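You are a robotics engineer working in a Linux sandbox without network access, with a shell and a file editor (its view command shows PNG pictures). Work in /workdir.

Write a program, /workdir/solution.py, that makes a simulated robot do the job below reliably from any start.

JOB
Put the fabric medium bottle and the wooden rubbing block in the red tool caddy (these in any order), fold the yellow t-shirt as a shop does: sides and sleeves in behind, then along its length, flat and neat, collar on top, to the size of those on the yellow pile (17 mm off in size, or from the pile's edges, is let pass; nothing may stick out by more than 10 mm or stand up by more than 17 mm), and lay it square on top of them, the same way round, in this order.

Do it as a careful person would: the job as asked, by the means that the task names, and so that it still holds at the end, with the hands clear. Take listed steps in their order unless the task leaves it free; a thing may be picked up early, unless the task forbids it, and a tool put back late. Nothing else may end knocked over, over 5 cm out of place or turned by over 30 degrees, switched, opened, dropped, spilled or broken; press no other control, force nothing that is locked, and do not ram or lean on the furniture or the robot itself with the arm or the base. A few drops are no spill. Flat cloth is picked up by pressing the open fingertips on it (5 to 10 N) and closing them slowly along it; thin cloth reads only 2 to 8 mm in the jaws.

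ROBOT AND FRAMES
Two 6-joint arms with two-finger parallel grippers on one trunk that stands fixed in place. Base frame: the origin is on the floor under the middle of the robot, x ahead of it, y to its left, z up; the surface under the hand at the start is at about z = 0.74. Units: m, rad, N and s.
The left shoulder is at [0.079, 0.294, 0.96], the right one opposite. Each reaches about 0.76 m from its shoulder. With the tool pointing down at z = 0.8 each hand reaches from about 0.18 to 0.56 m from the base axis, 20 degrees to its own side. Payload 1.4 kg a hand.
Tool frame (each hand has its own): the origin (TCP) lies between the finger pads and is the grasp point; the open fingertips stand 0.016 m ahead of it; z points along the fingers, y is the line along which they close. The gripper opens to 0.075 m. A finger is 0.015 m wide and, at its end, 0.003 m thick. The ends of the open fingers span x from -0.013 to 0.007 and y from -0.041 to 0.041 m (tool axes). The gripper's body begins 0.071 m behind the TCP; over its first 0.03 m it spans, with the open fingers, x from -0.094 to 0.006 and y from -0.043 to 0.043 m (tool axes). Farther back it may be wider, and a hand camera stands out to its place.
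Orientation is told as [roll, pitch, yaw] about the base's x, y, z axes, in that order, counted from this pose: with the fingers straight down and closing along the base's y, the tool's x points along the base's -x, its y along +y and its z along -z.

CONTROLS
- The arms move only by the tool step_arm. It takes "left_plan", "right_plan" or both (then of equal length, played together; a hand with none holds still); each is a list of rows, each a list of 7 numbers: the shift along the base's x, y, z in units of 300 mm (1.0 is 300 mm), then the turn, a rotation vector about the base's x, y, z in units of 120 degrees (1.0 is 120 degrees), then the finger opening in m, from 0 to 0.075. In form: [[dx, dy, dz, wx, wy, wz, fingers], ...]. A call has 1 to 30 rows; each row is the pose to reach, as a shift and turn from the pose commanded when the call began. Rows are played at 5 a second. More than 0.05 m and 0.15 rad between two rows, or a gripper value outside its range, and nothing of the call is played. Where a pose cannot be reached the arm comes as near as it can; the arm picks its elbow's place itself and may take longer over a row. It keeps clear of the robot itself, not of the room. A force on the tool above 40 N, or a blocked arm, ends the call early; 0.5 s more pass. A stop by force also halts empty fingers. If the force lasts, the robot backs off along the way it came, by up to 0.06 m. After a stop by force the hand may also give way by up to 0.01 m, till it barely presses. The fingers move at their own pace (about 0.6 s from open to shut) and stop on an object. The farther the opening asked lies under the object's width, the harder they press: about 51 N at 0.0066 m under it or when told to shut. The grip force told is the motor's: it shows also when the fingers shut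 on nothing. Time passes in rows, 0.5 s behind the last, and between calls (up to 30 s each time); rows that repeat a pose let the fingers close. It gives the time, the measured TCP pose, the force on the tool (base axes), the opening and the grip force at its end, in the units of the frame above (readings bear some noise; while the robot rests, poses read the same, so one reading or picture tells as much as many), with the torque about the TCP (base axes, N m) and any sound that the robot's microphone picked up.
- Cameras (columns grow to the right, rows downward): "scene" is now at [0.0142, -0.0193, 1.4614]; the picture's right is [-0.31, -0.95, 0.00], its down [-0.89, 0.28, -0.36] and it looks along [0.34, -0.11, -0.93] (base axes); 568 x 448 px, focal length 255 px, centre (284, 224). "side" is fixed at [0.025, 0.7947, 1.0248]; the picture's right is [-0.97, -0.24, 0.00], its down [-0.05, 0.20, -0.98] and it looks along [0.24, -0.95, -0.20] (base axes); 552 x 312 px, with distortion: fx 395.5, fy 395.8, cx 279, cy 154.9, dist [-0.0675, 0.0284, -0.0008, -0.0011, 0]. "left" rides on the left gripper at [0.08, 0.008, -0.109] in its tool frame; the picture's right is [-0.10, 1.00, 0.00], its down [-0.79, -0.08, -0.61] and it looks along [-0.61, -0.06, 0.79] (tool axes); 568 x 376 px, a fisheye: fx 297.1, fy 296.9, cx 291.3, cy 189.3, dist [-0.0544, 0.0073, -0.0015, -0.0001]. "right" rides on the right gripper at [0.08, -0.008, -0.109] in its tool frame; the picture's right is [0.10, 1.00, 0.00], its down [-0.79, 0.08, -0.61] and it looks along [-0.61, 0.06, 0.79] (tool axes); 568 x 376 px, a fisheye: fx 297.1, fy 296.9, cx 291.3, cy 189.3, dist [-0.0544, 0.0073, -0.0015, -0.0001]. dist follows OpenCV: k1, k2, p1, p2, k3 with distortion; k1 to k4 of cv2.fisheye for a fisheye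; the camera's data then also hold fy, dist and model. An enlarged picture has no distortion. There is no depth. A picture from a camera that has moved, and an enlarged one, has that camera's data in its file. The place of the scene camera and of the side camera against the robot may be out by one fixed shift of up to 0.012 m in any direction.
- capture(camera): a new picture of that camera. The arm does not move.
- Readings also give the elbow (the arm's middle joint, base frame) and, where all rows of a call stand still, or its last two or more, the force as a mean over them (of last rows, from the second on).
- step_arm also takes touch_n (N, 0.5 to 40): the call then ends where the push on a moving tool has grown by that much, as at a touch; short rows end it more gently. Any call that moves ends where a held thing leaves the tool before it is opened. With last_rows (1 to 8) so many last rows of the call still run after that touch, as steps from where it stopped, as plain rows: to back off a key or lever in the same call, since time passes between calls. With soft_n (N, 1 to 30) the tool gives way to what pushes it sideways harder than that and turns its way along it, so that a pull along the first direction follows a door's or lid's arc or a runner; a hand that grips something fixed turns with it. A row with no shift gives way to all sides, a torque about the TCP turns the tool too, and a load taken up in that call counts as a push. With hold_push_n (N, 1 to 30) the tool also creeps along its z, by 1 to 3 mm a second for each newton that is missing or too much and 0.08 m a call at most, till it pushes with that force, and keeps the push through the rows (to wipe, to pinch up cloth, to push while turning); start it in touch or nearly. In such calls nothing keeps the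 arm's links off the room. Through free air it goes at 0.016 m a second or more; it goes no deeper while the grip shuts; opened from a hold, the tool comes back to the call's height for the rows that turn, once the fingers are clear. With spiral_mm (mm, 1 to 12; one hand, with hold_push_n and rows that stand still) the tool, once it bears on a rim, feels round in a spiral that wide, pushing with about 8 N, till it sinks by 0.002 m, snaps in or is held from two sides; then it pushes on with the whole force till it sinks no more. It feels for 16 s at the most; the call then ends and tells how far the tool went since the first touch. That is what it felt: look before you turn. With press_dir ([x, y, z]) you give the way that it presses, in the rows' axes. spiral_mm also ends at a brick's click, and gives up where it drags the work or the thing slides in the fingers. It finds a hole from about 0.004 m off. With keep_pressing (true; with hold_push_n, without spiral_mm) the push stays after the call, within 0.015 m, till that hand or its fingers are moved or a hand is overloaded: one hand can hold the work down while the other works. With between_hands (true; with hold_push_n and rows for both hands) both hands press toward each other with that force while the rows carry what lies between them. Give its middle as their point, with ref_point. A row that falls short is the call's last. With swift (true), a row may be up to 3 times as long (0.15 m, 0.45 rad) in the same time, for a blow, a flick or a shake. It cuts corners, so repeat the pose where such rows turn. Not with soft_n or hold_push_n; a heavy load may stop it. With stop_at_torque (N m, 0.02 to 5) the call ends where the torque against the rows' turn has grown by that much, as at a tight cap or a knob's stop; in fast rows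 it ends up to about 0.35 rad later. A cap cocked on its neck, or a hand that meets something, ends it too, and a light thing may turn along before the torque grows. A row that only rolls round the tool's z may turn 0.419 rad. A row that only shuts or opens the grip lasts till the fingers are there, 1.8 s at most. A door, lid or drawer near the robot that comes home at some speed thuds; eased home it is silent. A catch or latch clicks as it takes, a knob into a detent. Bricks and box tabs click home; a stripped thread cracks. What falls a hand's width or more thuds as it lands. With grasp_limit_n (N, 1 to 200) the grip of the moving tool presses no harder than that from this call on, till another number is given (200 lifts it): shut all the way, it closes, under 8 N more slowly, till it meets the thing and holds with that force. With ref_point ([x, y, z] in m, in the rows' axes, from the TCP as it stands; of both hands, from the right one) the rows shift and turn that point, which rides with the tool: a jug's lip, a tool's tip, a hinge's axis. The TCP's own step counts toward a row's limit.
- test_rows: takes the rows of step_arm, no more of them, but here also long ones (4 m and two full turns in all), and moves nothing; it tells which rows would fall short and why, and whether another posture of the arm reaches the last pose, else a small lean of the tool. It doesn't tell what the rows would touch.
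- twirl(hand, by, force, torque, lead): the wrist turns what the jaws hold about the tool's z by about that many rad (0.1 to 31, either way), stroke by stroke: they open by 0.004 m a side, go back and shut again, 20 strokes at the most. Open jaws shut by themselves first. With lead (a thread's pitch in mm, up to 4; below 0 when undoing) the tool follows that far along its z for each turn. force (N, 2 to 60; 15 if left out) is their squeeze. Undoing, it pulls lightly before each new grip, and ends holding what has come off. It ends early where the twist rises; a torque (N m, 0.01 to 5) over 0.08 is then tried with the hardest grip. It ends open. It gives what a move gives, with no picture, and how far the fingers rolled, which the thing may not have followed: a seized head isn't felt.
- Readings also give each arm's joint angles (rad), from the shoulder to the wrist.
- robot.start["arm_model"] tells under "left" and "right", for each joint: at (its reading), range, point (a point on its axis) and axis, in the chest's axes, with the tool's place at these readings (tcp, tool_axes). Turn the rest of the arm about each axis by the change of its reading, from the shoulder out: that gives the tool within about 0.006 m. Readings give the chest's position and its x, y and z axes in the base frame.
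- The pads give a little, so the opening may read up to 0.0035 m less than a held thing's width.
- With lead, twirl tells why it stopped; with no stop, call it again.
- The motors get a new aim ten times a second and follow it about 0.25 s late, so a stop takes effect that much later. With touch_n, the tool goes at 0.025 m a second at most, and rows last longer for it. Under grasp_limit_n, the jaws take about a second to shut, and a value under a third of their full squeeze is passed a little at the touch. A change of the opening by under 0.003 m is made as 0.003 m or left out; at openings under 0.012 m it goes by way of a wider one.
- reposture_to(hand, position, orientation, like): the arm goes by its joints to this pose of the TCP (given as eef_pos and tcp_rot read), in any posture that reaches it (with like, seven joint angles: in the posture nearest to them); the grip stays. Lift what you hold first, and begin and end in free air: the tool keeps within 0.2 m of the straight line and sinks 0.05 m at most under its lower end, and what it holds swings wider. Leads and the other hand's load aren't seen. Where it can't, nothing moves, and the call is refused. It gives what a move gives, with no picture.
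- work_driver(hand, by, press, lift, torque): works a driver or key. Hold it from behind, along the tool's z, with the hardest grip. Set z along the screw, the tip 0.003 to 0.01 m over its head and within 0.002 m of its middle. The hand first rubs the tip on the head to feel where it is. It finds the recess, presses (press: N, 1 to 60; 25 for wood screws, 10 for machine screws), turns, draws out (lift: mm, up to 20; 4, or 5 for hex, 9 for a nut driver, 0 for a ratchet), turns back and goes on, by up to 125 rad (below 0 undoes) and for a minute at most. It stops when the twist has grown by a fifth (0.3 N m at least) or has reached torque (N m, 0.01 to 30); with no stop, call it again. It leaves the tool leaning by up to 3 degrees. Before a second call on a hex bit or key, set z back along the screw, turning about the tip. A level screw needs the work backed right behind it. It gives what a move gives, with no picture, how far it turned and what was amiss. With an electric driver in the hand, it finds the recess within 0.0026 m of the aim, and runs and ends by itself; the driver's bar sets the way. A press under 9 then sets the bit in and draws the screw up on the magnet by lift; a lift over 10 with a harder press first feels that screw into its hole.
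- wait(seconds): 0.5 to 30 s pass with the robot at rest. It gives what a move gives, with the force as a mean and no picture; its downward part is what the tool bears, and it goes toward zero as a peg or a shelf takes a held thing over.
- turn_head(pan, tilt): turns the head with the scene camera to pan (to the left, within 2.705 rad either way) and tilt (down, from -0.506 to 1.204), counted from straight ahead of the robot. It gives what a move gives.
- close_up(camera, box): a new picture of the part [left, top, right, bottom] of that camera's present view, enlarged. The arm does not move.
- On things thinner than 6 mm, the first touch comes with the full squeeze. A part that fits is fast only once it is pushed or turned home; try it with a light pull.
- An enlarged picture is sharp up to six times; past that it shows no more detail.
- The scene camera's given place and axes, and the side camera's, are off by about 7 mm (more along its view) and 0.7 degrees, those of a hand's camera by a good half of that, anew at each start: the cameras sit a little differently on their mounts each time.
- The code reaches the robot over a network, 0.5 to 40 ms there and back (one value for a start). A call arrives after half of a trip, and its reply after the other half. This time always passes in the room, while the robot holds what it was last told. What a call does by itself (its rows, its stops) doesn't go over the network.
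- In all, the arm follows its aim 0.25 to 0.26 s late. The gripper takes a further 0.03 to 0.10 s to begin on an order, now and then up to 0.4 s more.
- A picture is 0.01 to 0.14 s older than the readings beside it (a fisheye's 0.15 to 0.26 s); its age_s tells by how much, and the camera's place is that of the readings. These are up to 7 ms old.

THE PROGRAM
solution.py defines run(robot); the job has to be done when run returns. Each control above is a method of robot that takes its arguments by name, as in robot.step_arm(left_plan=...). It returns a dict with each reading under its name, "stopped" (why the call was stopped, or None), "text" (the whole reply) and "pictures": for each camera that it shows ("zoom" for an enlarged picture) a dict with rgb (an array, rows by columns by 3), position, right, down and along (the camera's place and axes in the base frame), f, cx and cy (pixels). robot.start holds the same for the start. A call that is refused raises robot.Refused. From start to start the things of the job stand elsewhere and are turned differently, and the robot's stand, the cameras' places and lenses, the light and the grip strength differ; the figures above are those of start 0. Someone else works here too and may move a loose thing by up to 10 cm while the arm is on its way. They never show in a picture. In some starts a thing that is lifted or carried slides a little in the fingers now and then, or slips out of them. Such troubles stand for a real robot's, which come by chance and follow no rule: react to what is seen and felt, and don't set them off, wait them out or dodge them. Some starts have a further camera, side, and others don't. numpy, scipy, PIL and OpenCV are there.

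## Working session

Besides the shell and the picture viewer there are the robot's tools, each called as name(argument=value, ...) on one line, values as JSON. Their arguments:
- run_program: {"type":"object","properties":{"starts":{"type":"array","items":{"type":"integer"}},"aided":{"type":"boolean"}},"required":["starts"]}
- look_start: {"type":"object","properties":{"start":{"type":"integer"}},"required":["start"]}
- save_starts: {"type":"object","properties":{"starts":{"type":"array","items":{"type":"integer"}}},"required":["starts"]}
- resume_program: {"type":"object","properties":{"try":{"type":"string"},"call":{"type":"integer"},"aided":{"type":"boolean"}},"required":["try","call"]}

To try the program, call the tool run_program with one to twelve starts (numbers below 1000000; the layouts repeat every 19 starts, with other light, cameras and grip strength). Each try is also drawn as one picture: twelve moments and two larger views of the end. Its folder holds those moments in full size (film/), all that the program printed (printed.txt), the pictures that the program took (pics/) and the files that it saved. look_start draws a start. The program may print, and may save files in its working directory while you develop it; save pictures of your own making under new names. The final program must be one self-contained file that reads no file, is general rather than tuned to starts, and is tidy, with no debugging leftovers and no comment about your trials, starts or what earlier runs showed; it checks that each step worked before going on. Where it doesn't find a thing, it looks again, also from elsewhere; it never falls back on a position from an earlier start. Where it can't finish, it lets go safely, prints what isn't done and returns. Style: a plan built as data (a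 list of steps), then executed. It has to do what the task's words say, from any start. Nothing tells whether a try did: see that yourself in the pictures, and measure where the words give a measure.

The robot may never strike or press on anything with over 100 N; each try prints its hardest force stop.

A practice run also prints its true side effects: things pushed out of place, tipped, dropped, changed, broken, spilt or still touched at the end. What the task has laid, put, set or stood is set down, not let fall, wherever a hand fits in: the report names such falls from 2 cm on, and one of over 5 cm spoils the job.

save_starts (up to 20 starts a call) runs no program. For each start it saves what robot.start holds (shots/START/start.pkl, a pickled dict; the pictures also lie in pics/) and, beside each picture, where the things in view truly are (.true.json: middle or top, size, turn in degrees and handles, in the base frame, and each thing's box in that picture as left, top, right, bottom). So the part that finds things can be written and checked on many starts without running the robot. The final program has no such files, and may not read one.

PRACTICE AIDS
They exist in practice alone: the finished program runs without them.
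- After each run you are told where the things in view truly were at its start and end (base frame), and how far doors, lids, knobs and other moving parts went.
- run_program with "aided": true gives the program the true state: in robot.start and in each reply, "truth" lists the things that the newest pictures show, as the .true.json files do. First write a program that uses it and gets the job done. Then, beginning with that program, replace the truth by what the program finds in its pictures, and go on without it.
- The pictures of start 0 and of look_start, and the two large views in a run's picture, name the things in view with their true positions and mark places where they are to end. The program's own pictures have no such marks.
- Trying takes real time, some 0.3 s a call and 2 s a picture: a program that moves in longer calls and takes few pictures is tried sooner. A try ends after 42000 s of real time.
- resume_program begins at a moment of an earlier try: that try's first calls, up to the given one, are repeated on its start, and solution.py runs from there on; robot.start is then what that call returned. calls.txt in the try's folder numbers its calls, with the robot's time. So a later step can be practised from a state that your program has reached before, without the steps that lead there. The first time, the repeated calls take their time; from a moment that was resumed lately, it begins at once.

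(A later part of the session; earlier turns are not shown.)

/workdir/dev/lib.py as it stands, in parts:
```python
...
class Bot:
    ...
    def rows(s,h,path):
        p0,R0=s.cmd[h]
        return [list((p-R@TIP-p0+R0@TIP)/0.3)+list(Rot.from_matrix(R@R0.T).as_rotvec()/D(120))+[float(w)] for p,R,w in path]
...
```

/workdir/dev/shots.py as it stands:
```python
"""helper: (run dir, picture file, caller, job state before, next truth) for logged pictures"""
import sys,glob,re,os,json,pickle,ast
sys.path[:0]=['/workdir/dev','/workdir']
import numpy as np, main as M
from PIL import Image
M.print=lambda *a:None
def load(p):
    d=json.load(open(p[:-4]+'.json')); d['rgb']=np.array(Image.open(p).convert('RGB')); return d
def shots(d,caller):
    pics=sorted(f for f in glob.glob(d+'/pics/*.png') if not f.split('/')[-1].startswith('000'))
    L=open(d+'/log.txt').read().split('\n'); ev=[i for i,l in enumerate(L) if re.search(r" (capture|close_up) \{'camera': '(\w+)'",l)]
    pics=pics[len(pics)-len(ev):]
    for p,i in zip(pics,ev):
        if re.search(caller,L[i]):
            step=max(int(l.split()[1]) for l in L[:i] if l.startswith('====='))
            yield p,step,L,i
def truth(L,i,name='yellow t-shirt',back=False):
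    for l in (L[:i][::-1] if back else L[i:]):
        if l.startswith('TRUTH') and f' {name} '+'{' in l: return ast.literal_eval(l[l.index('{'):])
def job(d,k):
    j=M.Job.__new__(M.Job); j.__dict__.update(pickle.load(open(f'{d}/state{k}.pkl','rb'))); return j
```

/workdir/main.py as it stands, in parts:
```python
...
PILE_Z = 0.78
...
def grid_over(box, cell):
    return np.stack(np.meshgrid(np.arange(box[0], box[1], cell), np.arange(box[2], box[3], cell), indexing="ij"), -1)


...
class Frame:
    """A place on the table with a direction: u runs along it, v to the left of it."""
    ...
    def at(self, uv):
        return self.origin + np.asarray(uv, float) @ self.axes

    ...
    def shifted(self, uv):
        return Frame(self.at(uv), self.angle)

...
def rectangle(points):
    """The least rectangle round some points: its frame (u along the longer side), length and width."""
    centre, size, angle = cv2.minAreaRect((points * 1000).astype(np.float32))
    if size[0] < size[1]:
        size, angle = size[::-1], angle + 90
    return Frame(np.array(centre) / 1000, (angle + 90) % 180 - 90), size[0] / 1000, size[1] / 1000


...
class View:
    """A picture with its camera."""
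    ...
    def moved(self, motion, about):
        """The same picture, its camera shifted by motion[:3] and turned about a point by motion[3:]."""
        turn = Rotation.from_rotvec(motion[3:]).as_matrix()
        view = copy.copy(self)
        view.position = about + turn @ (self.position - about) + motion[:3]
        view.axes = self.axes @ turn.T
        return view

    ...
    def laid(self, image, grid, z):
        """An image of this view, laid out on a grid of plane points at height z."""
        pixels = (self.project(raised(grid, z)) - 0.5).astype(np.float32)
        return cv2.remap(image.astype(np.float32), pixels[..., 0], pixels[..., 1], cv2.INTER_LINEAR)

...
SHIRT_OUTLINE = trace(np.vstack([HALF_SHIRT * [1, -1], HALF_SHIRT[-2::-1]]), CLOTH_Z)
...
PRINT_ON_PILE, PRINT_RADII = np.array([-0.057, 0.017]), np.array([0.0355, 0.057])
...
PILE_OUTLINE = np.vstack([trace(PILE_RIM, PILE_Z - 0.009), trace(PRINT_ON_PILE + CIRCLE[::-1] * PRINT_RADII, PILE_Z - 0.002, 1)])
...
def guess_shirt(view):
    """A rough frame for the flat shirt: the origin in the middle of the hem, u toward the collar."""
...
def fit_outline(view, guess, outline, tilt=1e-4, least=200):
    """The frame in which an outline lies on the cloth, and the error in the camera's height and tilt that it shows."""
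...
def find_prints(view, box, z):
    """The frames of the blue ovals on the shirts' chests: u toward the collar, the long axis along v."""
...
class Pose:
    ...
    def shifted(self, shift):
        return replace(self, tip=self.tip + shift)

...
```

```bash
cd /workdir/dev; python3 un.py 044 134,138,139,140,141,143; cat un.py
```

```text
134 pile [ 0.35 -0.09] -4 u -128 101 v -104 94 print [-16.  -5.] 4 pats [291, 321, 349, 350]
138 pile [ 0.356 -0.102] 0 u -118 108 v -95 98 print [-6. -3.] 6 pats [243, 244]
139 pile [ 0.353 -0.093] -1 u -123 107 v -109 93 print [-11.   4.] 5 pats [281, 305, 332, 333]
140 pile [ 0.356 -0.075] -3 u -123 117 v -92 99 print [ 6. -4.] 5 pats [255, 280, 281]
141 pile [ 0.349 -0.121] 3 u -119 101 v -105 93 print [-16.  -6.] 3 pats [266, 293, 320, 321]
143 pile [ 0.356 -0.088] 0 u -117 112 v -108 97 print [ -3. -18.] 2 pats [252, 303, 332, 333]
"""un.py RUN starts : measure the shirt on the pile from an unaided run's pictures"""
from shots import *
from main import *
from builtins import print
import cv2
run,starts=sys.argv[1:3]; rows=[]
def fitw(im,w=440,h=420):
    s=min(w/im.shape[1],h/im.shape[0]); im=cv2.resize(im,None,fx=s,fy=s,interpolation=cv2.INTER_AREA); o=np.zeros((h,w,3),np.uint8); o[:im.shape[0],:im.shape[1]]=im; return o
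for s in starts.split(','):
    d=f'/workdir/runs/{run}_start{s}'; P=sorted(f for f in glob.glob(d+'/pics/*.png') if '/000_' not in f)
    P=[p for p in P if 'side' not in p]
    num=lambda p:int(os.path.basename(p)[:3]); kind=lambda p:os.path.basename(p)[4:-4]
    v0=View(load(P[0])); g=guess_shirt(v0); err=fit_outline(View(load(P[1])),g,SHIRT_OUTLINE,tilt=.02)[1]
    V=lambda p:(lambda v:v.moved(err,v.position))(View(load(p)))
    last=max(i for i,p in enumerate(P) if kind(p) in('left','right')); a=max(i for i in range(last) if kind(P[i])=='zoom')
    b=max(i for i in range(last+1,len(P)) if num(P[i])==num(P[i-1])+1)
    va=V(P[a]); ov=min(find_prints(va,(.2,.5,-.3,.05),PILE_Z),key=lambda o:o.origin[0]); pile=fit_outline(va,ov.shifted(-PRINT_ON_PILE),PILE_OUTLINE)[0]
    vb=V(P[b]); rgb=load(P[b])['rgb']; c=.0007
    grid=pile.at(grid_over((-.147,.147,-.14,.14),c)); im=np.dstack([vb.laid(rgb[...,k],grid,.795) for k in range(3)]).astype(np.uint8)
    for x,y,col in((.1145,.0945,(255,255,255)),(.1315,.1115,(255,0,0)),(.0975,.0775,(0,0,255))):
        cv2.rectangle(im,(int((.14-y)/c),int((.147-x)/c)),(int((.14+y)/c),int((.147+x)/c)),col,1)
    im=np.ascontiguousarray(im[::-1,::-1]); cv2.putText(im,s,(4,16),0,.6,(255,255,255),2)
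    u,v=pile.local(cloth_patches(vb,box_round(pile.origin,.19),[.79],.02)[0]).T*1000
    o=next(find_prints(vb,box_round(pile.origin,.19),.808)); 
    print(s,'pile',pile.origin.round(3),round(pile.angle),'u',round(u.min()),round(u.max()),'v',round(v.min()),round(v.max()),'print',((pile.local(o.origin)-PRINT_ON_PILE)*1000).round(),round(o.angle-pile.angle),'pats',[num(p) for p in P[last+7:b+1]])
    rows.append(np.hstack([fitw(im,400),fitw(load(P[-1])['rgb'],520)]))
rows+=[rows[0]*0]*(len(rows)%2)
Image.fromarray(np.vstack([np.hstack(rows[k:k+2]) for k in range(0,len(rows),2)])).save('/workdir/dev/t.png')
```

View /workdir/dev/t.png

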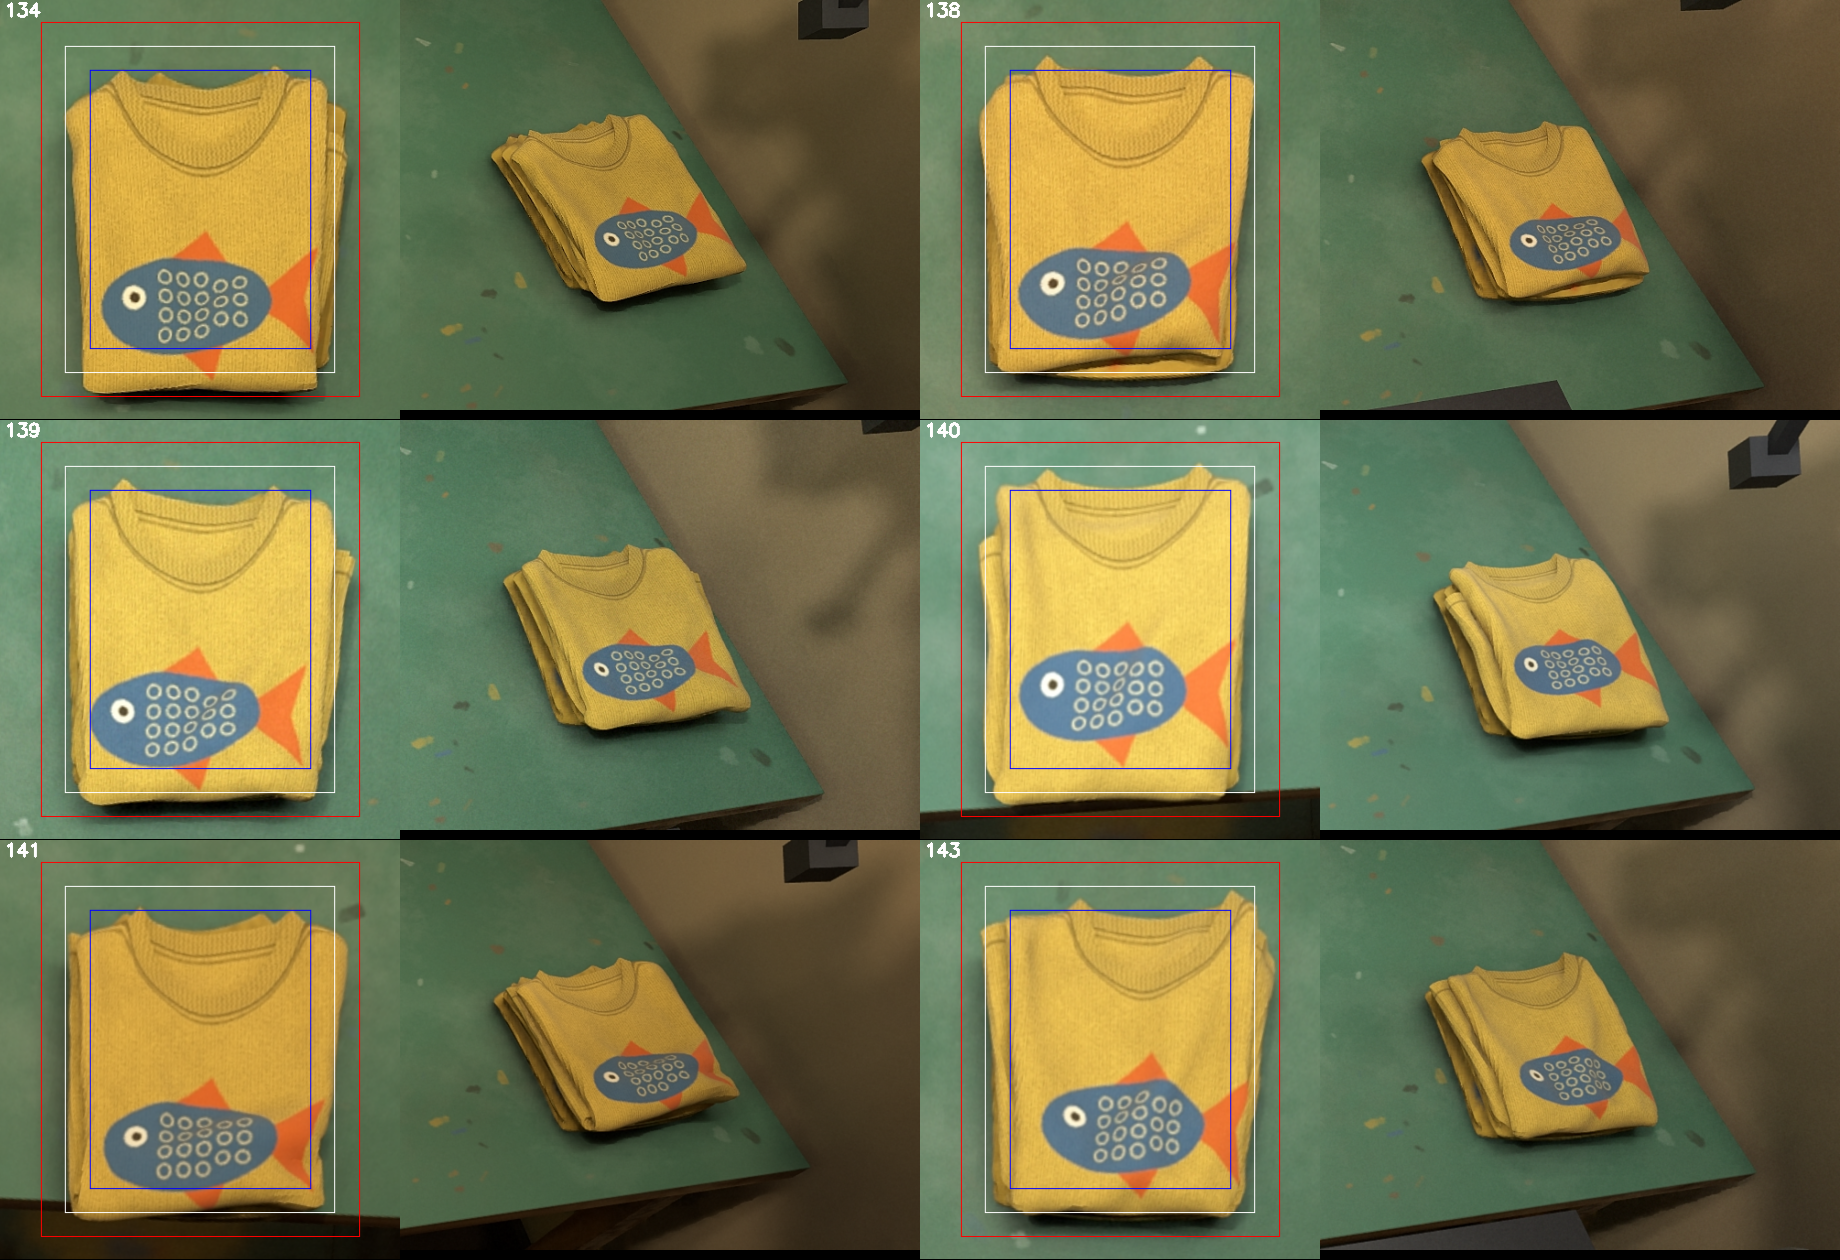

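```bash
cd /workdir/dev; cat > un2.py <<'E'
"""un2.py RUN starts : the shirt on the pile before and after each round of pats"""
from shots import *
from main import *
from builtins import print
import cv2
run,starts=sys.argv[1:3]; rows=[]
for s in starts.split(','):
    d=f'/workdir/runs/{run}_start{s}'; P=sorted(f for f in glob.glob(d+'/pics/*.png') if '/000_' not in f)
    P=[p for p in P if 'side' not in p]
    num=lambda p:int(os.path.basename(p)[:3]); kind=lambda p:os.path.basename(p)[4:-4]
    v0=View(load(P[0])); g=guess_shirt(v0); err=fit_outline(View(load(P[1])),g,SHIRT_OUTLINE,tilt=.02)[1]
    V=lambda p:(lambda v:v.moved(err,v.position))(View(load(p)))
    last=max(i for i,p in enumerate(P) if kind(p) in('left','right')); a=max(i for i in range(last) if kind(P[i])=='zoom')
    b=max(i for i in range(last+1,len(P)) if num(P[i])==num(P[i-1])+1)
    va=V(P[a]); ov=min(find_prints(va,(.2,.5,-.3,.05),PILE_Z),key=lambda o:o.origin[0]); pile=fit_outline(va,ov.shifted(-PRINT_ON_PILE),PILE_OUTLINE)[0]
    ims=[]; c=.0007
    # packet before laying
    o=max(find_prints(va,(.2,.8,-.35,.1),.766),key=lambda o:o.origin[0]); fr=Frame(o.origin,pile.angle).shifted(-PRINT_ON_PILE)
    for p,f,z in [(P[a],fr,.755)]+[(p,pile,.795) for p in P[last+7:b]][:3]:
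        vb=V(p); rgb=load(p)['rgb']
        grid=f.at(grid_over((-.147,.147,-.14,.14),c)); im=np.dstack([vb.laid(rgb[...,k],grid,z) for k in range(3)]).astype(np.uint8)
        cv2.rectangle(im,(int((.14-.0945)/c),int((.147-.1145)/c)),(int((.14+.0945)/c),int((.147+.1145)/c)),(255,255,255),1)
        im=np.ascontiguousarray(im[::-1,::-1]); cv2.putText(im,f'{s} {num(p)}',(4,16),0,.6,(255,255,255),2); ims.append(im)
    ims+=[ims[0]*0]*(4-len(ims)); rows.append(np.hstack(ims))
Image.fromarray(np.vstack(rows)).save('/workdir/dev/t.png')
E
python3 un2.py 044 134,139,141,143
```

```text
(no output)
```

View /workdir/dev/t.png

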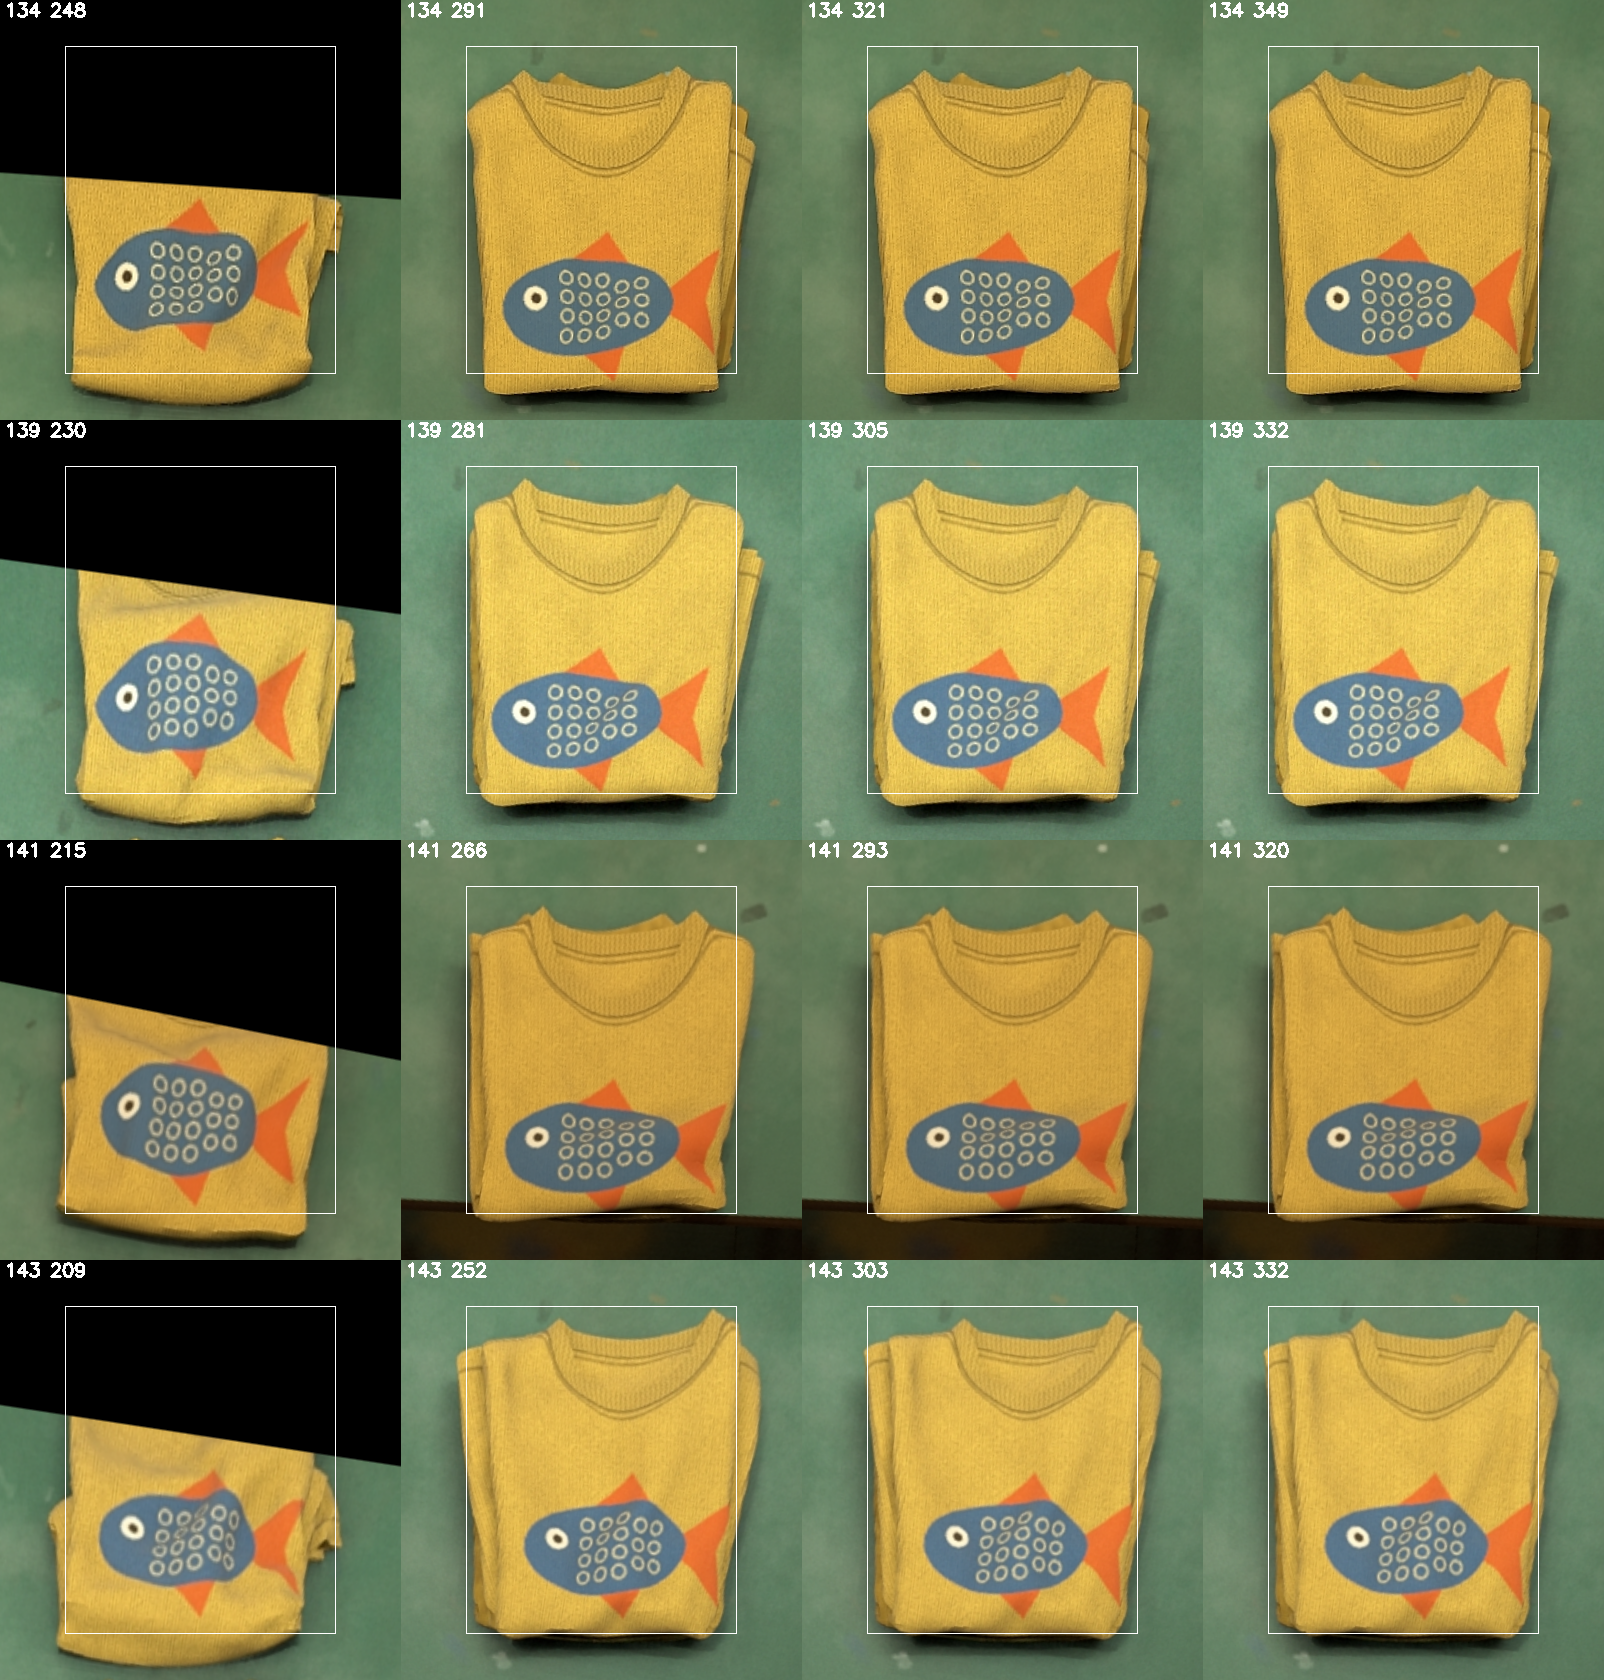

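```bash
cd /workdir; cat dev/harness.py; ls runs | wc -l; ls runs | grep -v _start | head; ls runs/044_start139; sed -n 278,310p runs/044_start139/calls.txt | cut -c1-150
```

```text
"""dev wrapper: logs every call, pickles the job after each step, can resume."""
import sys,os,re,time,pickle,builtins,traceback,shutil,inspect
import numpy as np
sys.path.insert(0,'/workdir')
shutil.copy('/workdir/main.py','main_used.py')
import main as M
np.set_printoptions(precision=4,suppress=True,linewidth=200)
LOG=open('log.txt','a',buffering=1)
def log(*a): builtins.print(*a,file=LOG)
M.print=log
START=int(re.findall(r'start(\d+)',os.getcwd())[0])
class Spy:
    def __init__(s,robot): s.r=robot; s.Refused=robot.Refused; s.start=robot.start; s.n=0; s.t0=time.time(); s.job=None; s.T={}; s.pend=None; s.note(robot.start)
    def note(s,r):
        for t in r.get('truth') or []:
            n=t['name']
            if 'folded' in n: n='pile' if t['centre'][2]>0.76 else 'pile0'
            s.T[n]=t
    def flush(s):
        if s.pend:
            tag,hs,r=s.pend; s.pend=None; a=s.job.arms
            for h in hs:
                m=a.measured(h)
                log(f"{tag} {h[0].upper()} p={m.tip} e={np.round((m.tip-a.aim[h].tip)*1000).astype(int)} lean={np.round(m.lean).astype(int)} F={r[h+'_wrist_force']} w={r[h+'_width']} g={r[h+'_gripper_force']}")
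            extra=[t for t in r['text'].split('\n') if not t.startswith(('clock','left_','right_','chest','head')) and 'joints allow' not in t and not t.startswith('stops so far')]
            if extra or r['stopped']: log('    !',r['stopped'],extra)
    def __getattr__(s,name):
        f=getattr(s.r,name)
        def g(**kw):
            s.flush()
            r=f(**kw); s.n+=1; s.note(r)
            st=[x.function for x in inspect.stack(0) if x.filename.endswith('main.py') and x.function not in('play','<genexpr>','<dictcomp>')]
            tag=f"#{s.n} t={r.get('clock')} rt={time.time()-s.t0:.0f} {'<'.join(st[:2])}"
            if name=='step_arm':
                hs=[h for h in M.HANDS if h+'_plan' in kw]; s.pend=(tag+f" n={len(kw[hs[0]+'_plan'])}",hs,r)
            elif name=='test_rows':
                if 'fall short' in r['text']: log(tag,'TEST',r['text'][:300])
            else: log(tag,name,kw)
            return r
        return g
def wrap(name):
    f=getattr(M,name)
    def g(*a,**k):
        r=f(*a,**k)
        d=r
        if name=='measure_packet': d=(a[0].shirt,round(a[0].packet_length,4))
        if name=='register': d=((r.motion*[1000,1000,1000,57,57,57]).round(1),r.matched)
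        log('   >',name,d); return r
    setattr(M,name,g)
for n in 'register see_pile find_caddy measure_packet measure_shirt look_for hover_over'.split():
    if hasattr(M,n): wrap(n)
def truth(spy,tag=''):
    for k in('yellow t-shirt','pile','pile0'):
        if k in spy.T: log('TRUTH',tag,k,{a:b for a,b in spy.T[k].items() if a not in('name','box','size','foot_top_z')})
def drive(robot,steps=None,resume=None,after=None):
    spy=Spy(robot); job=M.Job(spy); spy.job=job
    if resume:
        d=pickle.load(open(resume,'rb')); spy.n=d.pop('n'); job.__dict__.update(d); job.robot=spy; job.arms.robot=spy
    for k,(name,action,*args) in enumerate(M.PLAN):
        if steps is not None and k not in steps: continue
        log('=====',k,name)
        try: action(job,*args)
        except Exception as e:
            spy.flush(); log('FAILED',traceback.format_exc()); print('FAILED at',k,repr(e))
            try:
                job.arms.grip(M.HANDS,0.03); job.arms.park(); job.look((0.17,0.75,-0.5,0.2)); truth(spy)
            except Exception: log(traceback.format_exc())
            return job
        spy.flush(); log('errors',{h:np.r_[e[:3]*1000,np.degrees(e[3:])].round(1) for h,e in job.arms.errors.items()}); truth(spy,'(last seen)')
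        job.robot=job.arms.robot=None
        pickle.dump(dict(job.__dict__,n=spy.n),open(f'state{k}.pkl','wb')); job.robot=job.arms.robot=spy
        log('saved',k,'at call',spy.n)
        if after: after(k,job,spy)
    return job
199
calls.txt
film
film.png
pics
printed.txt
solution.py
278 298.8 s step_arm
279 299.9 s step_arm
280 301.1 s step_arm
281 302.2 s step_arm
282 303.7 s step_arm
283 304.4 s step_arm
284 305.6 s step_arm
285 306.5 s step_arm
286 307.2 s step_arm
287 308.7 s step_arm
288 309.9 s step_arm
289 311.0 s step_arm
290 311.7 s step_arm
291 313.2 s step_arm
292 314.4 s step_arm
293 314.5 s test_rows
294 317.6 s step_arm
295 318.4 s reposture_to
296 318.4 s close_up
297 318.5 s close_up
298 319.0 s test_rows
299 324.7 s step_arm
300 326.7 s step_arm
301 327.8 s step_arm
302 328.9 s step_arm
303 330.1 s step_arm
304 331.2 s step_arm
305 332.3 s step_arm
306 334.7 s step_arm
307 335.4 s step_arm
308 336.1 s step_arm
309 336.3 s test_rows
310 342.7 s step_arm
```

```bash
cd /workdir; cat src/d_arms.py; sed -n 1,135p src/e_job.py
```

```text
# ---------------------------------------------------------------- arms

SHOULDERS = {"left": np.array([0.06, 0.3, 0.96]), "right": np.array([0.06, -0.3, 0.96])}
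OTHER = {"left": "right", "right": "left"}
UPPER_ARM, FOREARM, CRANK = 0.264, np.hypot(0.245, 0.06), np.arctan2(0.06, 0.245)
JOINT_LOWS = np.array([-1.536, 0.035, -1.536, 0.035, -2.059]) + 0.05
JOINT_HIGHS = np.array([2.059, 3.054, 1.536, 3.107, 2.059]) - 0.05
LEAST_SLACK = 0.022
FINGERS_DOWN = np.diag([-1.0, 1.0, -1.0])
TCP_TO_TIP = np.array([-0.003, 0.0, 0.016])
# What sticks out of a hand, in tool axes from the fingertips: the wrist, the camera, the racks and
# the heels of the fingers; and the room that each, and last the wrist's motor, needs from things.
HAND_PARTS = np.array([(-0.041, 0, -0.1823), (0.083, 0, -0.125), (-0.04, 0.08, -0.10), (-0.04, -0.08, -0.10),
                       (-0.091, 0.043, -0.087), (-0.091, -0.043, -0.087)])
PART_ROOM = np.array([0.05, 0.028, 0.02, 0.02, 0.008, 0.008, 0.046])
WRIST_MOTOR = 0.06
# The room that the upper arm, the forearm and the hand's parts need from the other arm.
ARM_ROOM = np.array([0.085] * 4 + [0.065] + [0.075] * 5 + [0.05] + [0.075, 0.025, 0.02, 0.02, 0.012, 0.012, 0.02])
ARM_MARGINS = (0.024, 0.034, 0.045, 0.008)
# Boxes as (least corner, greatest corner).
TABLE = (-1, -2, 0), (2, 2, TABLE_Z + 0.008)
PLATFORM = (-1, -0.46, 0), (0.178, 0.46, 0.842)
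ROW_SHIFT, ROW_TURN = 0.043, 0.14
# How far an arm may lie from its readings, as a shift and an angle for each joint, and how much of that is play.
ARM_ERRORS = np.array([0.012, 0.01, 0.008, *np.radians([0.7, 0.4, 0.9, 3.0, 2.0, 1.5])])
ARM_PLAY = np.array([0.0015, 0.0015, 0.001, *np.radians([0.1, 0.1, 0.1, 0.5, 0.45, 0.4])])
DOWNWARD = {"press_dir": [0, 0, -1]}


def lean_changes(most_yaw, most_roll):
    """Changes of (yaw, pitch, roll), the least disturbing first."""
    changes = np.stack(np.meshgrid(np.arange(-most_yaw, most_yaw + 1, 6), np.arange(-60, 61, 2),
                                   np.arange(-most_roll, most_roll + 1, 3)), -1).reshape(-1, 3)
    return changes[np.argsort(np.square(changes * [1.5, 1, 1]).sum(1), kind="stable")]


ANY_CHANGES, PINCH_CHANGES = lean_changes(12, 63), lean_changes(48, 0)


def attitude(lean):
    """Tool axes for (yaw, pitch, roll). Pitch swings the fingertips ahead, roll swings them to the left."""
    yaw, pitch, roll = np.moveaxis(np.asarray(lean, float), -1, 0)
    return Rotation.from_euler("ZXY", np.stack([yaw, roll, -pitch], -1), degrees=True).as_matrix() @ FINGERS_DOWN


@dataclass(frozen=True)
class Pose:
    """Where the fingertips are, how the hand leans and how far it is open."""
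    tip: np.ndarray
    lean: np.ndarray
    opening: float

    @property
    def tcp(self):
        return self.tip - attitude(self.lean) @ TCP_TO_TIP

    def shifted(self, shift):
        return replace(self, tip=self.tip + shift)

    def opened(self, opening):
        return replace(self, opening=opening)

    def towards(self, other, part):
        return Pose(self.tip + part * (other.tip - self.tip),
                    np.add(self.lean, part * np.subtract(other.lean, self.lean)), other.opening)

    def row_to(self, other):
        turn = Rotation.from_matrix(attitude(other.lean) @ attitude(self.lean).T).as_rotvec()
        return [*(other.tcp - self.tcp) / 0.3, *turn / np.radians(120), other.opening]


PARKED = {"left": Pose(np.array([0.38, 0.42, 1.12]), (15, 60, 0), 0.045),
          "right": Pose(np.array([0.42, -0.42, 1.28]), (-15, 80, 0), 0.045)}


def arm_shape(hand, tip, axes):
    """For each set of tool axes: points along the arm, and how much more it could stretch (0 past a joint's end)."""
    parts = tip + HAND_PARTS @ axes.transpose(0, 2, 1)
    wrist = parts[:, 0] - SHOULDERS[hand]
    azimuth = np.arctan2(wrist[:, 1], wrist[:, 0])
    turned = Rotation.from_euler("z", -azimuth[:, None]).as_matrix() @ axes @ FINGERS_DOWN
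    pitch = np.arctan2(turned[:, 0, 2], turned[:, 2, 2])
    # Places in the arm's plane are complex numbers: up + outward * 1j.
    far = wrist[:, 2] + 1j * (np.hypot(wrist[:, 0], wrist[:, 1]) - 0.02) + 0.074 * np.exp(1j * pitch)
    bend = np.arccos(np.clip((abs(far) ** 2 - UPPER_ARM ** 2 - FOREARM ** 2) / (2 * UPPER_ARM * FOREARM), -1, 1))
    shoulder = np.angle(far) - np.angle(UPPER_ARM + FOREARM * np.exp(1j * bend))
    joints = np.stack([shoulder, bend + CRANK, pitch + np.pi - shoulder - bend - CRANK,
                       np.arccos(np.clip(turned[:, 1, 2], -1, 1)), np.arctan2(turned[:, 1, 0], turned[:, 1, 1])], 1)
    chain = np.hstack([np.outer(np.exp(1j * shoulder), np.linspace(0.05, UPPER_ARM, 5)),
                       far[:, None] - np.outer(np.exp(1j * (shoulder + bend + CRANK)), np.linspace(0.245, 0, 6)),
                       (far - (0.074 - 1j * WRIST_MOTOR) * np.exp(1j * pitch))[:, None]])
    outward, azimuth = chain.imag + 0.02, azimuth[:, None]
    links = SHOULDERS[hand] + np.stack([outward * np.cos(azimuth), outward * np.sin(azimuth), chain.real], -1)
    within = ((joints > JOINT_LOWS) & (joints < JOINT_HIGHS)).all(1)
    return np.concatenate([links[:, :-1], parts, links[:, -1:]], 1), (UPPER_ARM + FOREARM - abs(far)) * within


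def leverage(hand, pose):
    """How the fingertips shift and turn with a shift of the whole arm and with an error in each of its six joints."""
    axes, shoulder = attitude([pose.lean]), SHOULDERS[hand]
    elbow, forearm, wrist = arm_shape(hand, pose.tip, axes)[0][0, [4, 10, 11]]
    across = normed(np.cross(UP, wrist - shoulder))
    joints = np.array([UP, across, across, across, normed(np.cross(across, wrist - forearm)), axes[0, :, 2]])
    levers = pose.tip - np.array([shoulder, shoulder, elbow, forearm, wrist, wrist])
    return np.hstack([np.eye(6, 3), np.hstack([np.cross(joints, levers), joints]).T])


def spaced(at, ends, pace):
    """Evenly spaced rows ({hand: pose}) from one row to another."""
    need = 0.0
    for hand, end in ends.items():
        yaw, pitch, roll = np.radians(np.abs(np.subtract(end.lean, at[hand].lean)))
        need = max(need, np.linalg.norm(end.tip - at[hand].tip) / pace, np.hypot(yaw + pitch, roll) / ROW_TURN)
    count = max(1, int(np.ceil(need - 1e-6)))
    return [{hand: at[hand].towards(end, k / count) for hand, end in ends.items()} for k in range(1, count + 1)]


def filled(start, rows, pace):
    """Some rows with as many more between them as a pace needs."""
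    return [row for at, ends in zip([start] + rows, rows) for row in spaced(at, ends, pace)]


class Arms:
    """Moves the hands. Places are as the scene camera sees them; `errors` are what the arms' readings miss of that."""

    def __init__(self, robot):
        self.robot = robot
        self.reading = robot.start
        self.obstacles = {"table": TABLE, "platform": PLATFORM}
        self.errors = {hand: np.zeros(9) for hand in HANDS}
        self.doubts = {hand: np.diag(ARM_ERRORS) ** 2 for hand in HANDS}
        self.aim = {hand: self.measured(hand) for hand in HANDS}

    def width(self, hand):
        return self.reading[hand + "_width"]

    def offset(self, hand, pose):
        """How far the fingertips truly lie from where they are read, in some pose."""
        return leverage(hand, pose)[:3] @ self.errors[hand]

    def as_read(self, hand, pose):
        return pose.shifted(-self.offset(hand, pose))

    def read(self, hand):
        turn = Rotation.from_euler("xyz", self.reading[hand + "_tcp_rot"])
        yaw, roll, pitch = turn.as_euler("ZXY", degrees=True)
        tip = self.reading[hand + "_eef_pos"] + turn.apply(FINGERS_DOWN @ TCP_TO_TIP)
        return Pose(tip, np.array([yaw, -pitch, roll]), min(self.width(hand), 0.075))

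    def measured(self, hand):
        pose = self.read(hand)
        return pose.shifted(self.offset(hand, pose))

    def levelled(self, hand, pose):
        """The pose, rolled against the hand's present error, so that both fingertips are truly as high."""
        twist = np.degrees(leverage(hand, pose)[3:5] @ self.errors[hand])
        error = self.measured(hand).lean[2] - self.aim[hand].lean[2] + twist @ unit(pose.lean[0])
        pose = replace(pose, lean=pose.lean - np.clip([0, 0, error], -7, 7))
        return self.posture(hand, pose, PINCH_CHANGES[:100], slack=0.004) or pose

    def set_errors(self, hand, errors):
        self.aim[hand] = self.aim[hand].shifted(leverage(hand, self.aim[hand])[:3] @ (errors - self.errors[hand]))
        self.errors[hand] = errors

    def correct(self, hand, shift):
        """Notes that the whole arm lies so much farther on than was thought."""
        self.set_errors(hand, self.errors[hand] + np.pad(shift, (0, 6)))

    def calibrate(self, hand, view, outline):
        """Weighs what a hand's camera shows of an outline against what is known of the arm (a Kalman step).

        Returns the view from where the camera truly is, as far as that is known.
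        """
        pose = self.read(hand)
        levers, doubt = leverage(hand, pose), self.doubts[hand] + np.diag(ARM_PLAY) ** 2
        expected, spread = levers @ self.errors[hand], levers @ doubt @ levers.T
        view, tip = view.moved(expected, pose.tip), pose.tip + expected[:3]
        fit = register(view, outline, tip, spread, noise=5.0)
        if fit.matched < 160 or np.linalg.norm(fit.motion[:3]) > 0.04:
            return view
        gain = doubt @ levers.T
        self.set_errors(hand, self.errors[hand] + gain @ np.linalg.solve(spread, fit.motion))
        self.doubts[hand] = doubt - gain @ np.linalg.solve(np.eye(6) + fit.knowledge @ spread, fit.knowledge) @ gain.T
        return view.moved(fit.motion, tip)

    def allows(self, hand, tip, leans, other=None, margin=0.005, slack=LEAST_SLACK):
        """For each lean, whether the hand can be at tip with it, clear of things and of the other hand's pose."""
        leans = np.atleast_2d(leans)
        offset = self.offset(hand, Pose(tip, leans[0], 0.0))
        points, spare = arm_shape(hand, tip - offset, attitude(leans))
        free = spare > slack
        parts = points[:, -len(PART_ROOM):]
        for low, high in [PLATFORM, *(np.subtract(box, offset) for box in self.obstacles.values())]:
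            free &= (np.linalg.norm(parts - np.clip(parts, low, high), axis=2) > PART_ROOM).all(1)
        if other is not None:
            others = arm_shape(OTHER[hand], self.as_read(OTHER[hand], other).tip, attitude([other.lean]))[0][0]
            gaps = np.linalg.norm(points[free][:, :, None] - others, axis=3) - ARM_ROOM - ARM_ROOM[:, None]
            free[free] = (gaps > margin).all((1, 2))
        return free

    def posture(self, hand, pose, changes=ANY_CHANGES, rolls=(0,), **limits):
        """The pose, leaning as little otherwise as the arm needs to take it with any of some rolls; None if no lean will do."""
        for some in np.split(changes, [1, 100, 500, 1500, 3000, 6000]):
            if len(some):
                free = np.all([self.allows(hand, pose.tip, pose.lean + some + (0, 0, roll), **limits) for roll in rolls], 0)
                if free.any():
                    return replace(pose, lean=pose.lean + some[free.argmax()])
        return None

    def move(self, ways, pace=ROW_SHIFT):
        """Takes each hand through its list of poses, leaning as it has to. Returns False if they are stopped."""
        wanted = filled(self.aim, [dict(zip(ways, leg)) for leg in zip(*ways.values())], pace)
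        for margin in ARM_MARGINS:
            rows = [self.leaning(row, margin) for row in wanted]
            samples = [rows[k] for k in np.linspace(0, len(rows) - 1, min(len(rows), 30)).round().astype(int)]
            if "fall short" in self.robot.test_rows(**self._plans(samples))["text"]:
                continue
            if self.play(rows) or self.reading["stopped"]:
                return self.reading["stopped"] is None
            gaps = [sum(np.linalg.norm(row[hand].tip - self.aim[hand].tip) for hand in row) for row in wanted]
            wanted = wanted[np.argmin(gaps):]
        raise Trouble("an arm finds no clear way")

    def leaning(self, row, margin=ARM_MARGINS[0]):
        """The row, with leans that the arms can take. Where both hands move, the left one makes room for the right one."""
        row = dict(row)
        for hand in sorted(row, reverse=True):
            other = None if hand == "right" and "left" in row else {**self.aim, **row}[OTHER[hand]]
            for room, slack in ((margin, LEAST_SLACK), (margin / 2, LEAST_SLACK), (0.0, 0.015), (-0.01, 0.008)):
                pose = self.posture(hand, row[hand], other=other, margin=room, slack=slack)
                if pose:
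                    row[hand] = pose
                    break
        return row

    def _plans(self, rows):
        starts = {hand: self.as_read(hand, self.aim[hand]) for hand in rows[0]}
        return {hand + "_plan": [start.row_to(self.as_read(hand, row[hand])) for row in rows] for hand, start in starts.items()}

    def play(self, rows, pace=ROW_SHIFT, **options):
        """Plays rows ({hand: pose}) as they are. Returns whether they ran to their end."""
        rows = filled(self.aim, rows, pace)
        for part in np.array_split(np.array(rows), -(-len(rows) // 30)):
            self.reading = self.robot.step_arm(**self._plans(part), **options)
            ended = self.reading["stopped"] is None and "out of reach" not in self.reading["text"]
            for hand, pose in part[-1].items():
                self.aim[hand] = pose if ended else self.measured(hand).opened(pose.opening)
                if "hold_push_n" in options:
                    sink = self.measured(hand).tip[2] - 0.006 - self.aim[hand].tip[2]
                    self.aim[hand] = self.aim[hand].shifted(sink * UP)
            if not ended:
                return False
        return True

    def settle(self, goals, keep=np.eye(3)):
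        """Takes up most of the lag of the soft joints. `keep` projects out directions that must not be forced."""
        misses = {hand: keep @ (goal.tip - self.measured(hand).tip) for hand, goal in goals.items()}
        row = {hand: self.aim[hand].shifted(np.clip(0.7 * miss, -0.012, 0.012))
               for hand, miss in misses.items() if np.linalg.norm(miss) > 0.0035}
        if row:
            self.play([row])

    def grip(self, hands, opening, **options):
        return self.play([{hand: self.aim[hand].opened(opening) for hand in hands}], **options)

    def lower(self, hands, z, force, near=0.018):
        """Lowers the hands toward a height until they are borne.

        The joints' friction reads as force too, so a stop counts only near that height or once they get no farther.
        """
        for _ in range(6):
            before = np.array([self.measured(hand).tip[2] for hand in hands])
            ended = self.play([{hand: replace(self.aim[hand], tip=raised(self.aim[hand].tip, z)) for hand in hands}],
                              pace=0.008, touch_n=force)
            heights = np.array([self.measured(hand).tip[2] for hand in hands])
            if ended or heights.min() < z + near or (before - heights).min() < 0.003:
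                return

    def touch_down(self, hands, force):
        """Lets the hands creep down until they press with the force. Returns whether all of them do."""
        for _ in range(9):
            heights = {hand: self.measured(hand).tip[2] for hand in hands}
            self.play([{hand: self.aim[hand] for hand in hands}] * 3, hold_push_n=force, **DOWNWARD)
            hands = [hand for hand, z in heights.items()
                     if self.reading[hand + "_wrist_force"][2] < force + 8 * (z - self.measured(hand).tip[2] > 0.0015)]
            if not hands:
                break
        return not hands

    def park(self, hands=HANDS, rise=0.05):
        """Takes the hands out of the scene camera's way, where the commanded poses are set anew."""
        self.move({hand: [self.aim[hand].shifted(rise * UP), PARKED[hand]] for hand in hands})
        for hand in hands:
            turn = Rotation.from_matrix(attitude(self.aim[hand].lean) @ FINGERS_DOWN)
            self.reading = self.robot.reposture_to(
                hand=hand, position=self.as_read(hand, self.aim[hand]).tcp.tolist(),
                orientation=turn.as_euler("xyz").tolist(), like=list(self.reading[hand + "_joint angles"]))

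# ---------------------------------------------------------------- the job

class Job:
    """The robot, and what is known of the table."""

    def __init__(self, robot):
        self.robot = robot
        self.arms = Arms(robot)
        self.overview = None
        self.scene_error = np.zeros(6)
        self.camera_shifts = {hand: [] for hand in HANDS}
        self.table_edge = None
        self.shirt = None
        self.marks = None
        self.packet_length = None
        self.packet_edges = None
        self.pile = None
        self.pile_top = None
        self.pile_home = None
        self.square_yaw = 92.0  # The yaw at which the right hand pushes the pile's side squarely.
        self.caddy = None
        self.things = {}

    def scene_view(self, picture):
        view = View(picture)
        return view.moved(self.scene_error, view.position)

    def look_round(self):
        self.overview = self.scene_view(self.robot.capture(camera="scene")["pictures"]["scene"])
        return self.overview

    def look(self, box):
        """An enlarged scene picture of a box on the table."""
        corners = [(x, y, z) for x in box[:2] for y in box[2:] for z in (TABLE_Z, TABLE_Z + 0.1)]
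        pixels = np.clip(self.overview.project(corners), 0, self.overview.light.shape[::-1]).astype(int)
        reply = self.robot.close_up(camera="scene", box=[*pixels.min(0).tolist(), *pixels.max(0).tolist()])
        return self.scene_view(reply["pictures"]["zoom"])

    def sight(self, hand, outline):
        """Learns where a hand truly is from how its camera sees a known outline. Returns its view."""
        view, pose = View(self.robot.capture(camera=hand)["pictures"][hand]), self.arms.read(hand)
        axes, shifts = attitude(pose.lean), self.camera_shifts[hand]
        if pose.opening > 0.04 and self.arms.aim[hand].opening > 0.04 and pose.tip[2] > CLOTH_Z + 0.04:
            fingertips = pose.tip + [(0.01, side * (pose.opening / 2 + 0.0015), 0) for side in (1, -1)] @ axes.T
            shift = camera_shift(view, fingertips)
            shifts += [] if shift is None else [shift @ axes]
        view.position = view.position + axes @ np.median(shifts or [np.zeros(3)], 0)
        return self.arms.calibrate(hand, view, outline)

    def approach(self, goals):
        """Brings the hands in from above and from the left, which takes up the play in the joints alike each time."""
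        self.arms.move({hand: [goal.shifted(raised(0.028 * unit(heading(goal.tip - SHOULDERS[hand]) + 90), 0.02)), goal]
                        for hand, goal in goals.items()})

    def home_in(self, goals, outline):
        """Brings the hands to their goals, looks, and returns how far each trails its command."""
        self.approach(goals)
        for hand in goals:
            self.sight(hand, outline)
        return {hand: self.arms.measured(hand).tip - self.arms.aim[hand].tip for hand in goals}

    def avoid(self, name, points, top):
        box = box_round(points, 0.0)
        self.arms.obstacles[name] = ((box[0], box[2], 0.0), (box[1], box[3], top))

    def set_pile(self, frame, top):
        self.pile, self.pile_top = frame, top
        self.avoid("pile", frame.at(CORNERS * [FOLDED_LENGTH, FOLDED_WIDTH]), top)


def shirt_box(frame):
    return box_round(frame.place(SHIRT_OUTLINE), 0.03)


def see_print(job, near, z):
    """Looks for the print on top of the pile, first near a point, then all over the table. Also returns the view."""
    for _ in range(3):
        box = box_round(near, 0.19)
        view = job.look(box)
        for oval in find_prints(view, box, z):
            if not is_shirts_print(job, oval) and np.linalg.norm(oval.origin - near) < 0.12:
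                return oval, view
        ovals = find_prints(job.look(TABLE_AREA), TABLE_AREA, z)
        near = next((oval.at(-PRINT_ON_PILE) for oval in ovals if not is_shirts_print(job, oval)), near)
    raise Trouble("the pile is not in view")


def is_shirts_print(job, oval):
    return job.shirt and np.linalg.norm(job.shirt.local(oval.origin) - [PRINT_ON_SHIRT, PRINT_FROM_COLLAR], axis=1).min() < 0.08


def see_pile(job, near):
    """The frame of the top shirt of the pile: the origin in its middle, u toward the collar."""
    oval, view = see_print(job, near, PILE_Z)
    guess = oval.shifted(-PRINT_ON_PILE)
    return (fit_outline(view, guess, PILE_OUTLINE) or [guess])[0]


def survey(job):
    """Finds the shirt, the pile and the table's edge, and brings the cameras and the hands to agree."""
    arms = job.arms
    arms.park(rise=0.0)
    for pan, tilt in ((-0.15, 1.0), (-0.3, 1.1), (0.0, 0.9)):
        job.robot.turn_head(pan=pan, tilt=tilt)
        guess = guess_shirt(job.look_round())
        view = guess and job.look(shirt_box(guess))
        fit = guess and fit_outline(view, guess, SHIRT_OUTLINE, tilt=0.02)
        if fit:
            break
    else:
        raise Trouble("no flat t-shirt in view")
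    shirt, job.scene_error = fit
    outline = chart(view.moved(job.scene_error, view.position), shirt_box(shirt), CLOTH_Z)
    arms.move({"left": [Pose(raised(shirt.at((0.1, 0.15)), 0.88), (-30, 0, 0), 0.045)],
               "right": [Pose(raised(shirt.at((0.28, -0.13)), 0.88), (0, 20, 0), 0.045)]})
    for hand in HANDS:
        job.sight(hand, outline)
    common = np.mean([arms.offset(hand, arms.aim[hand]) for hand in HANDS], 0) @ LEVEL
    job.scene_error[:3] -= common
    job.shirt = Frame(shirt.origin - common[:2], shirt.angle)
    for hand in HANDS:
        arms.correct(hand, -common)
    arms.park(rise=0.0)

    view = job.look_round()
    green = view.patches(view.colour("table"), TABLE_AREA, [TABLE_Z], 0.01, cell=0.002)[0]
    job.table_edge = np.percentile(green[:, 0], 0.2)
    arms.obstacles["wall"] = ((-1, -2, 0), (2, green[:, 1].min() + 0.008, 2))
    others = [patch.mean(0) for patch in cloth_patches(view, TABLE_AREA, [PILE_Z], 0.02, cell=0.003)
              if np.linalg.norm(patch.mean(0) - job.shirt.at(SHIRT_MIDDLE)) > 0.2]
    job.pile_home = see_pile(job, (others or [job.shirt.origin])[0])
    job.set_pile(job.pile_home, PILE_Z)
```

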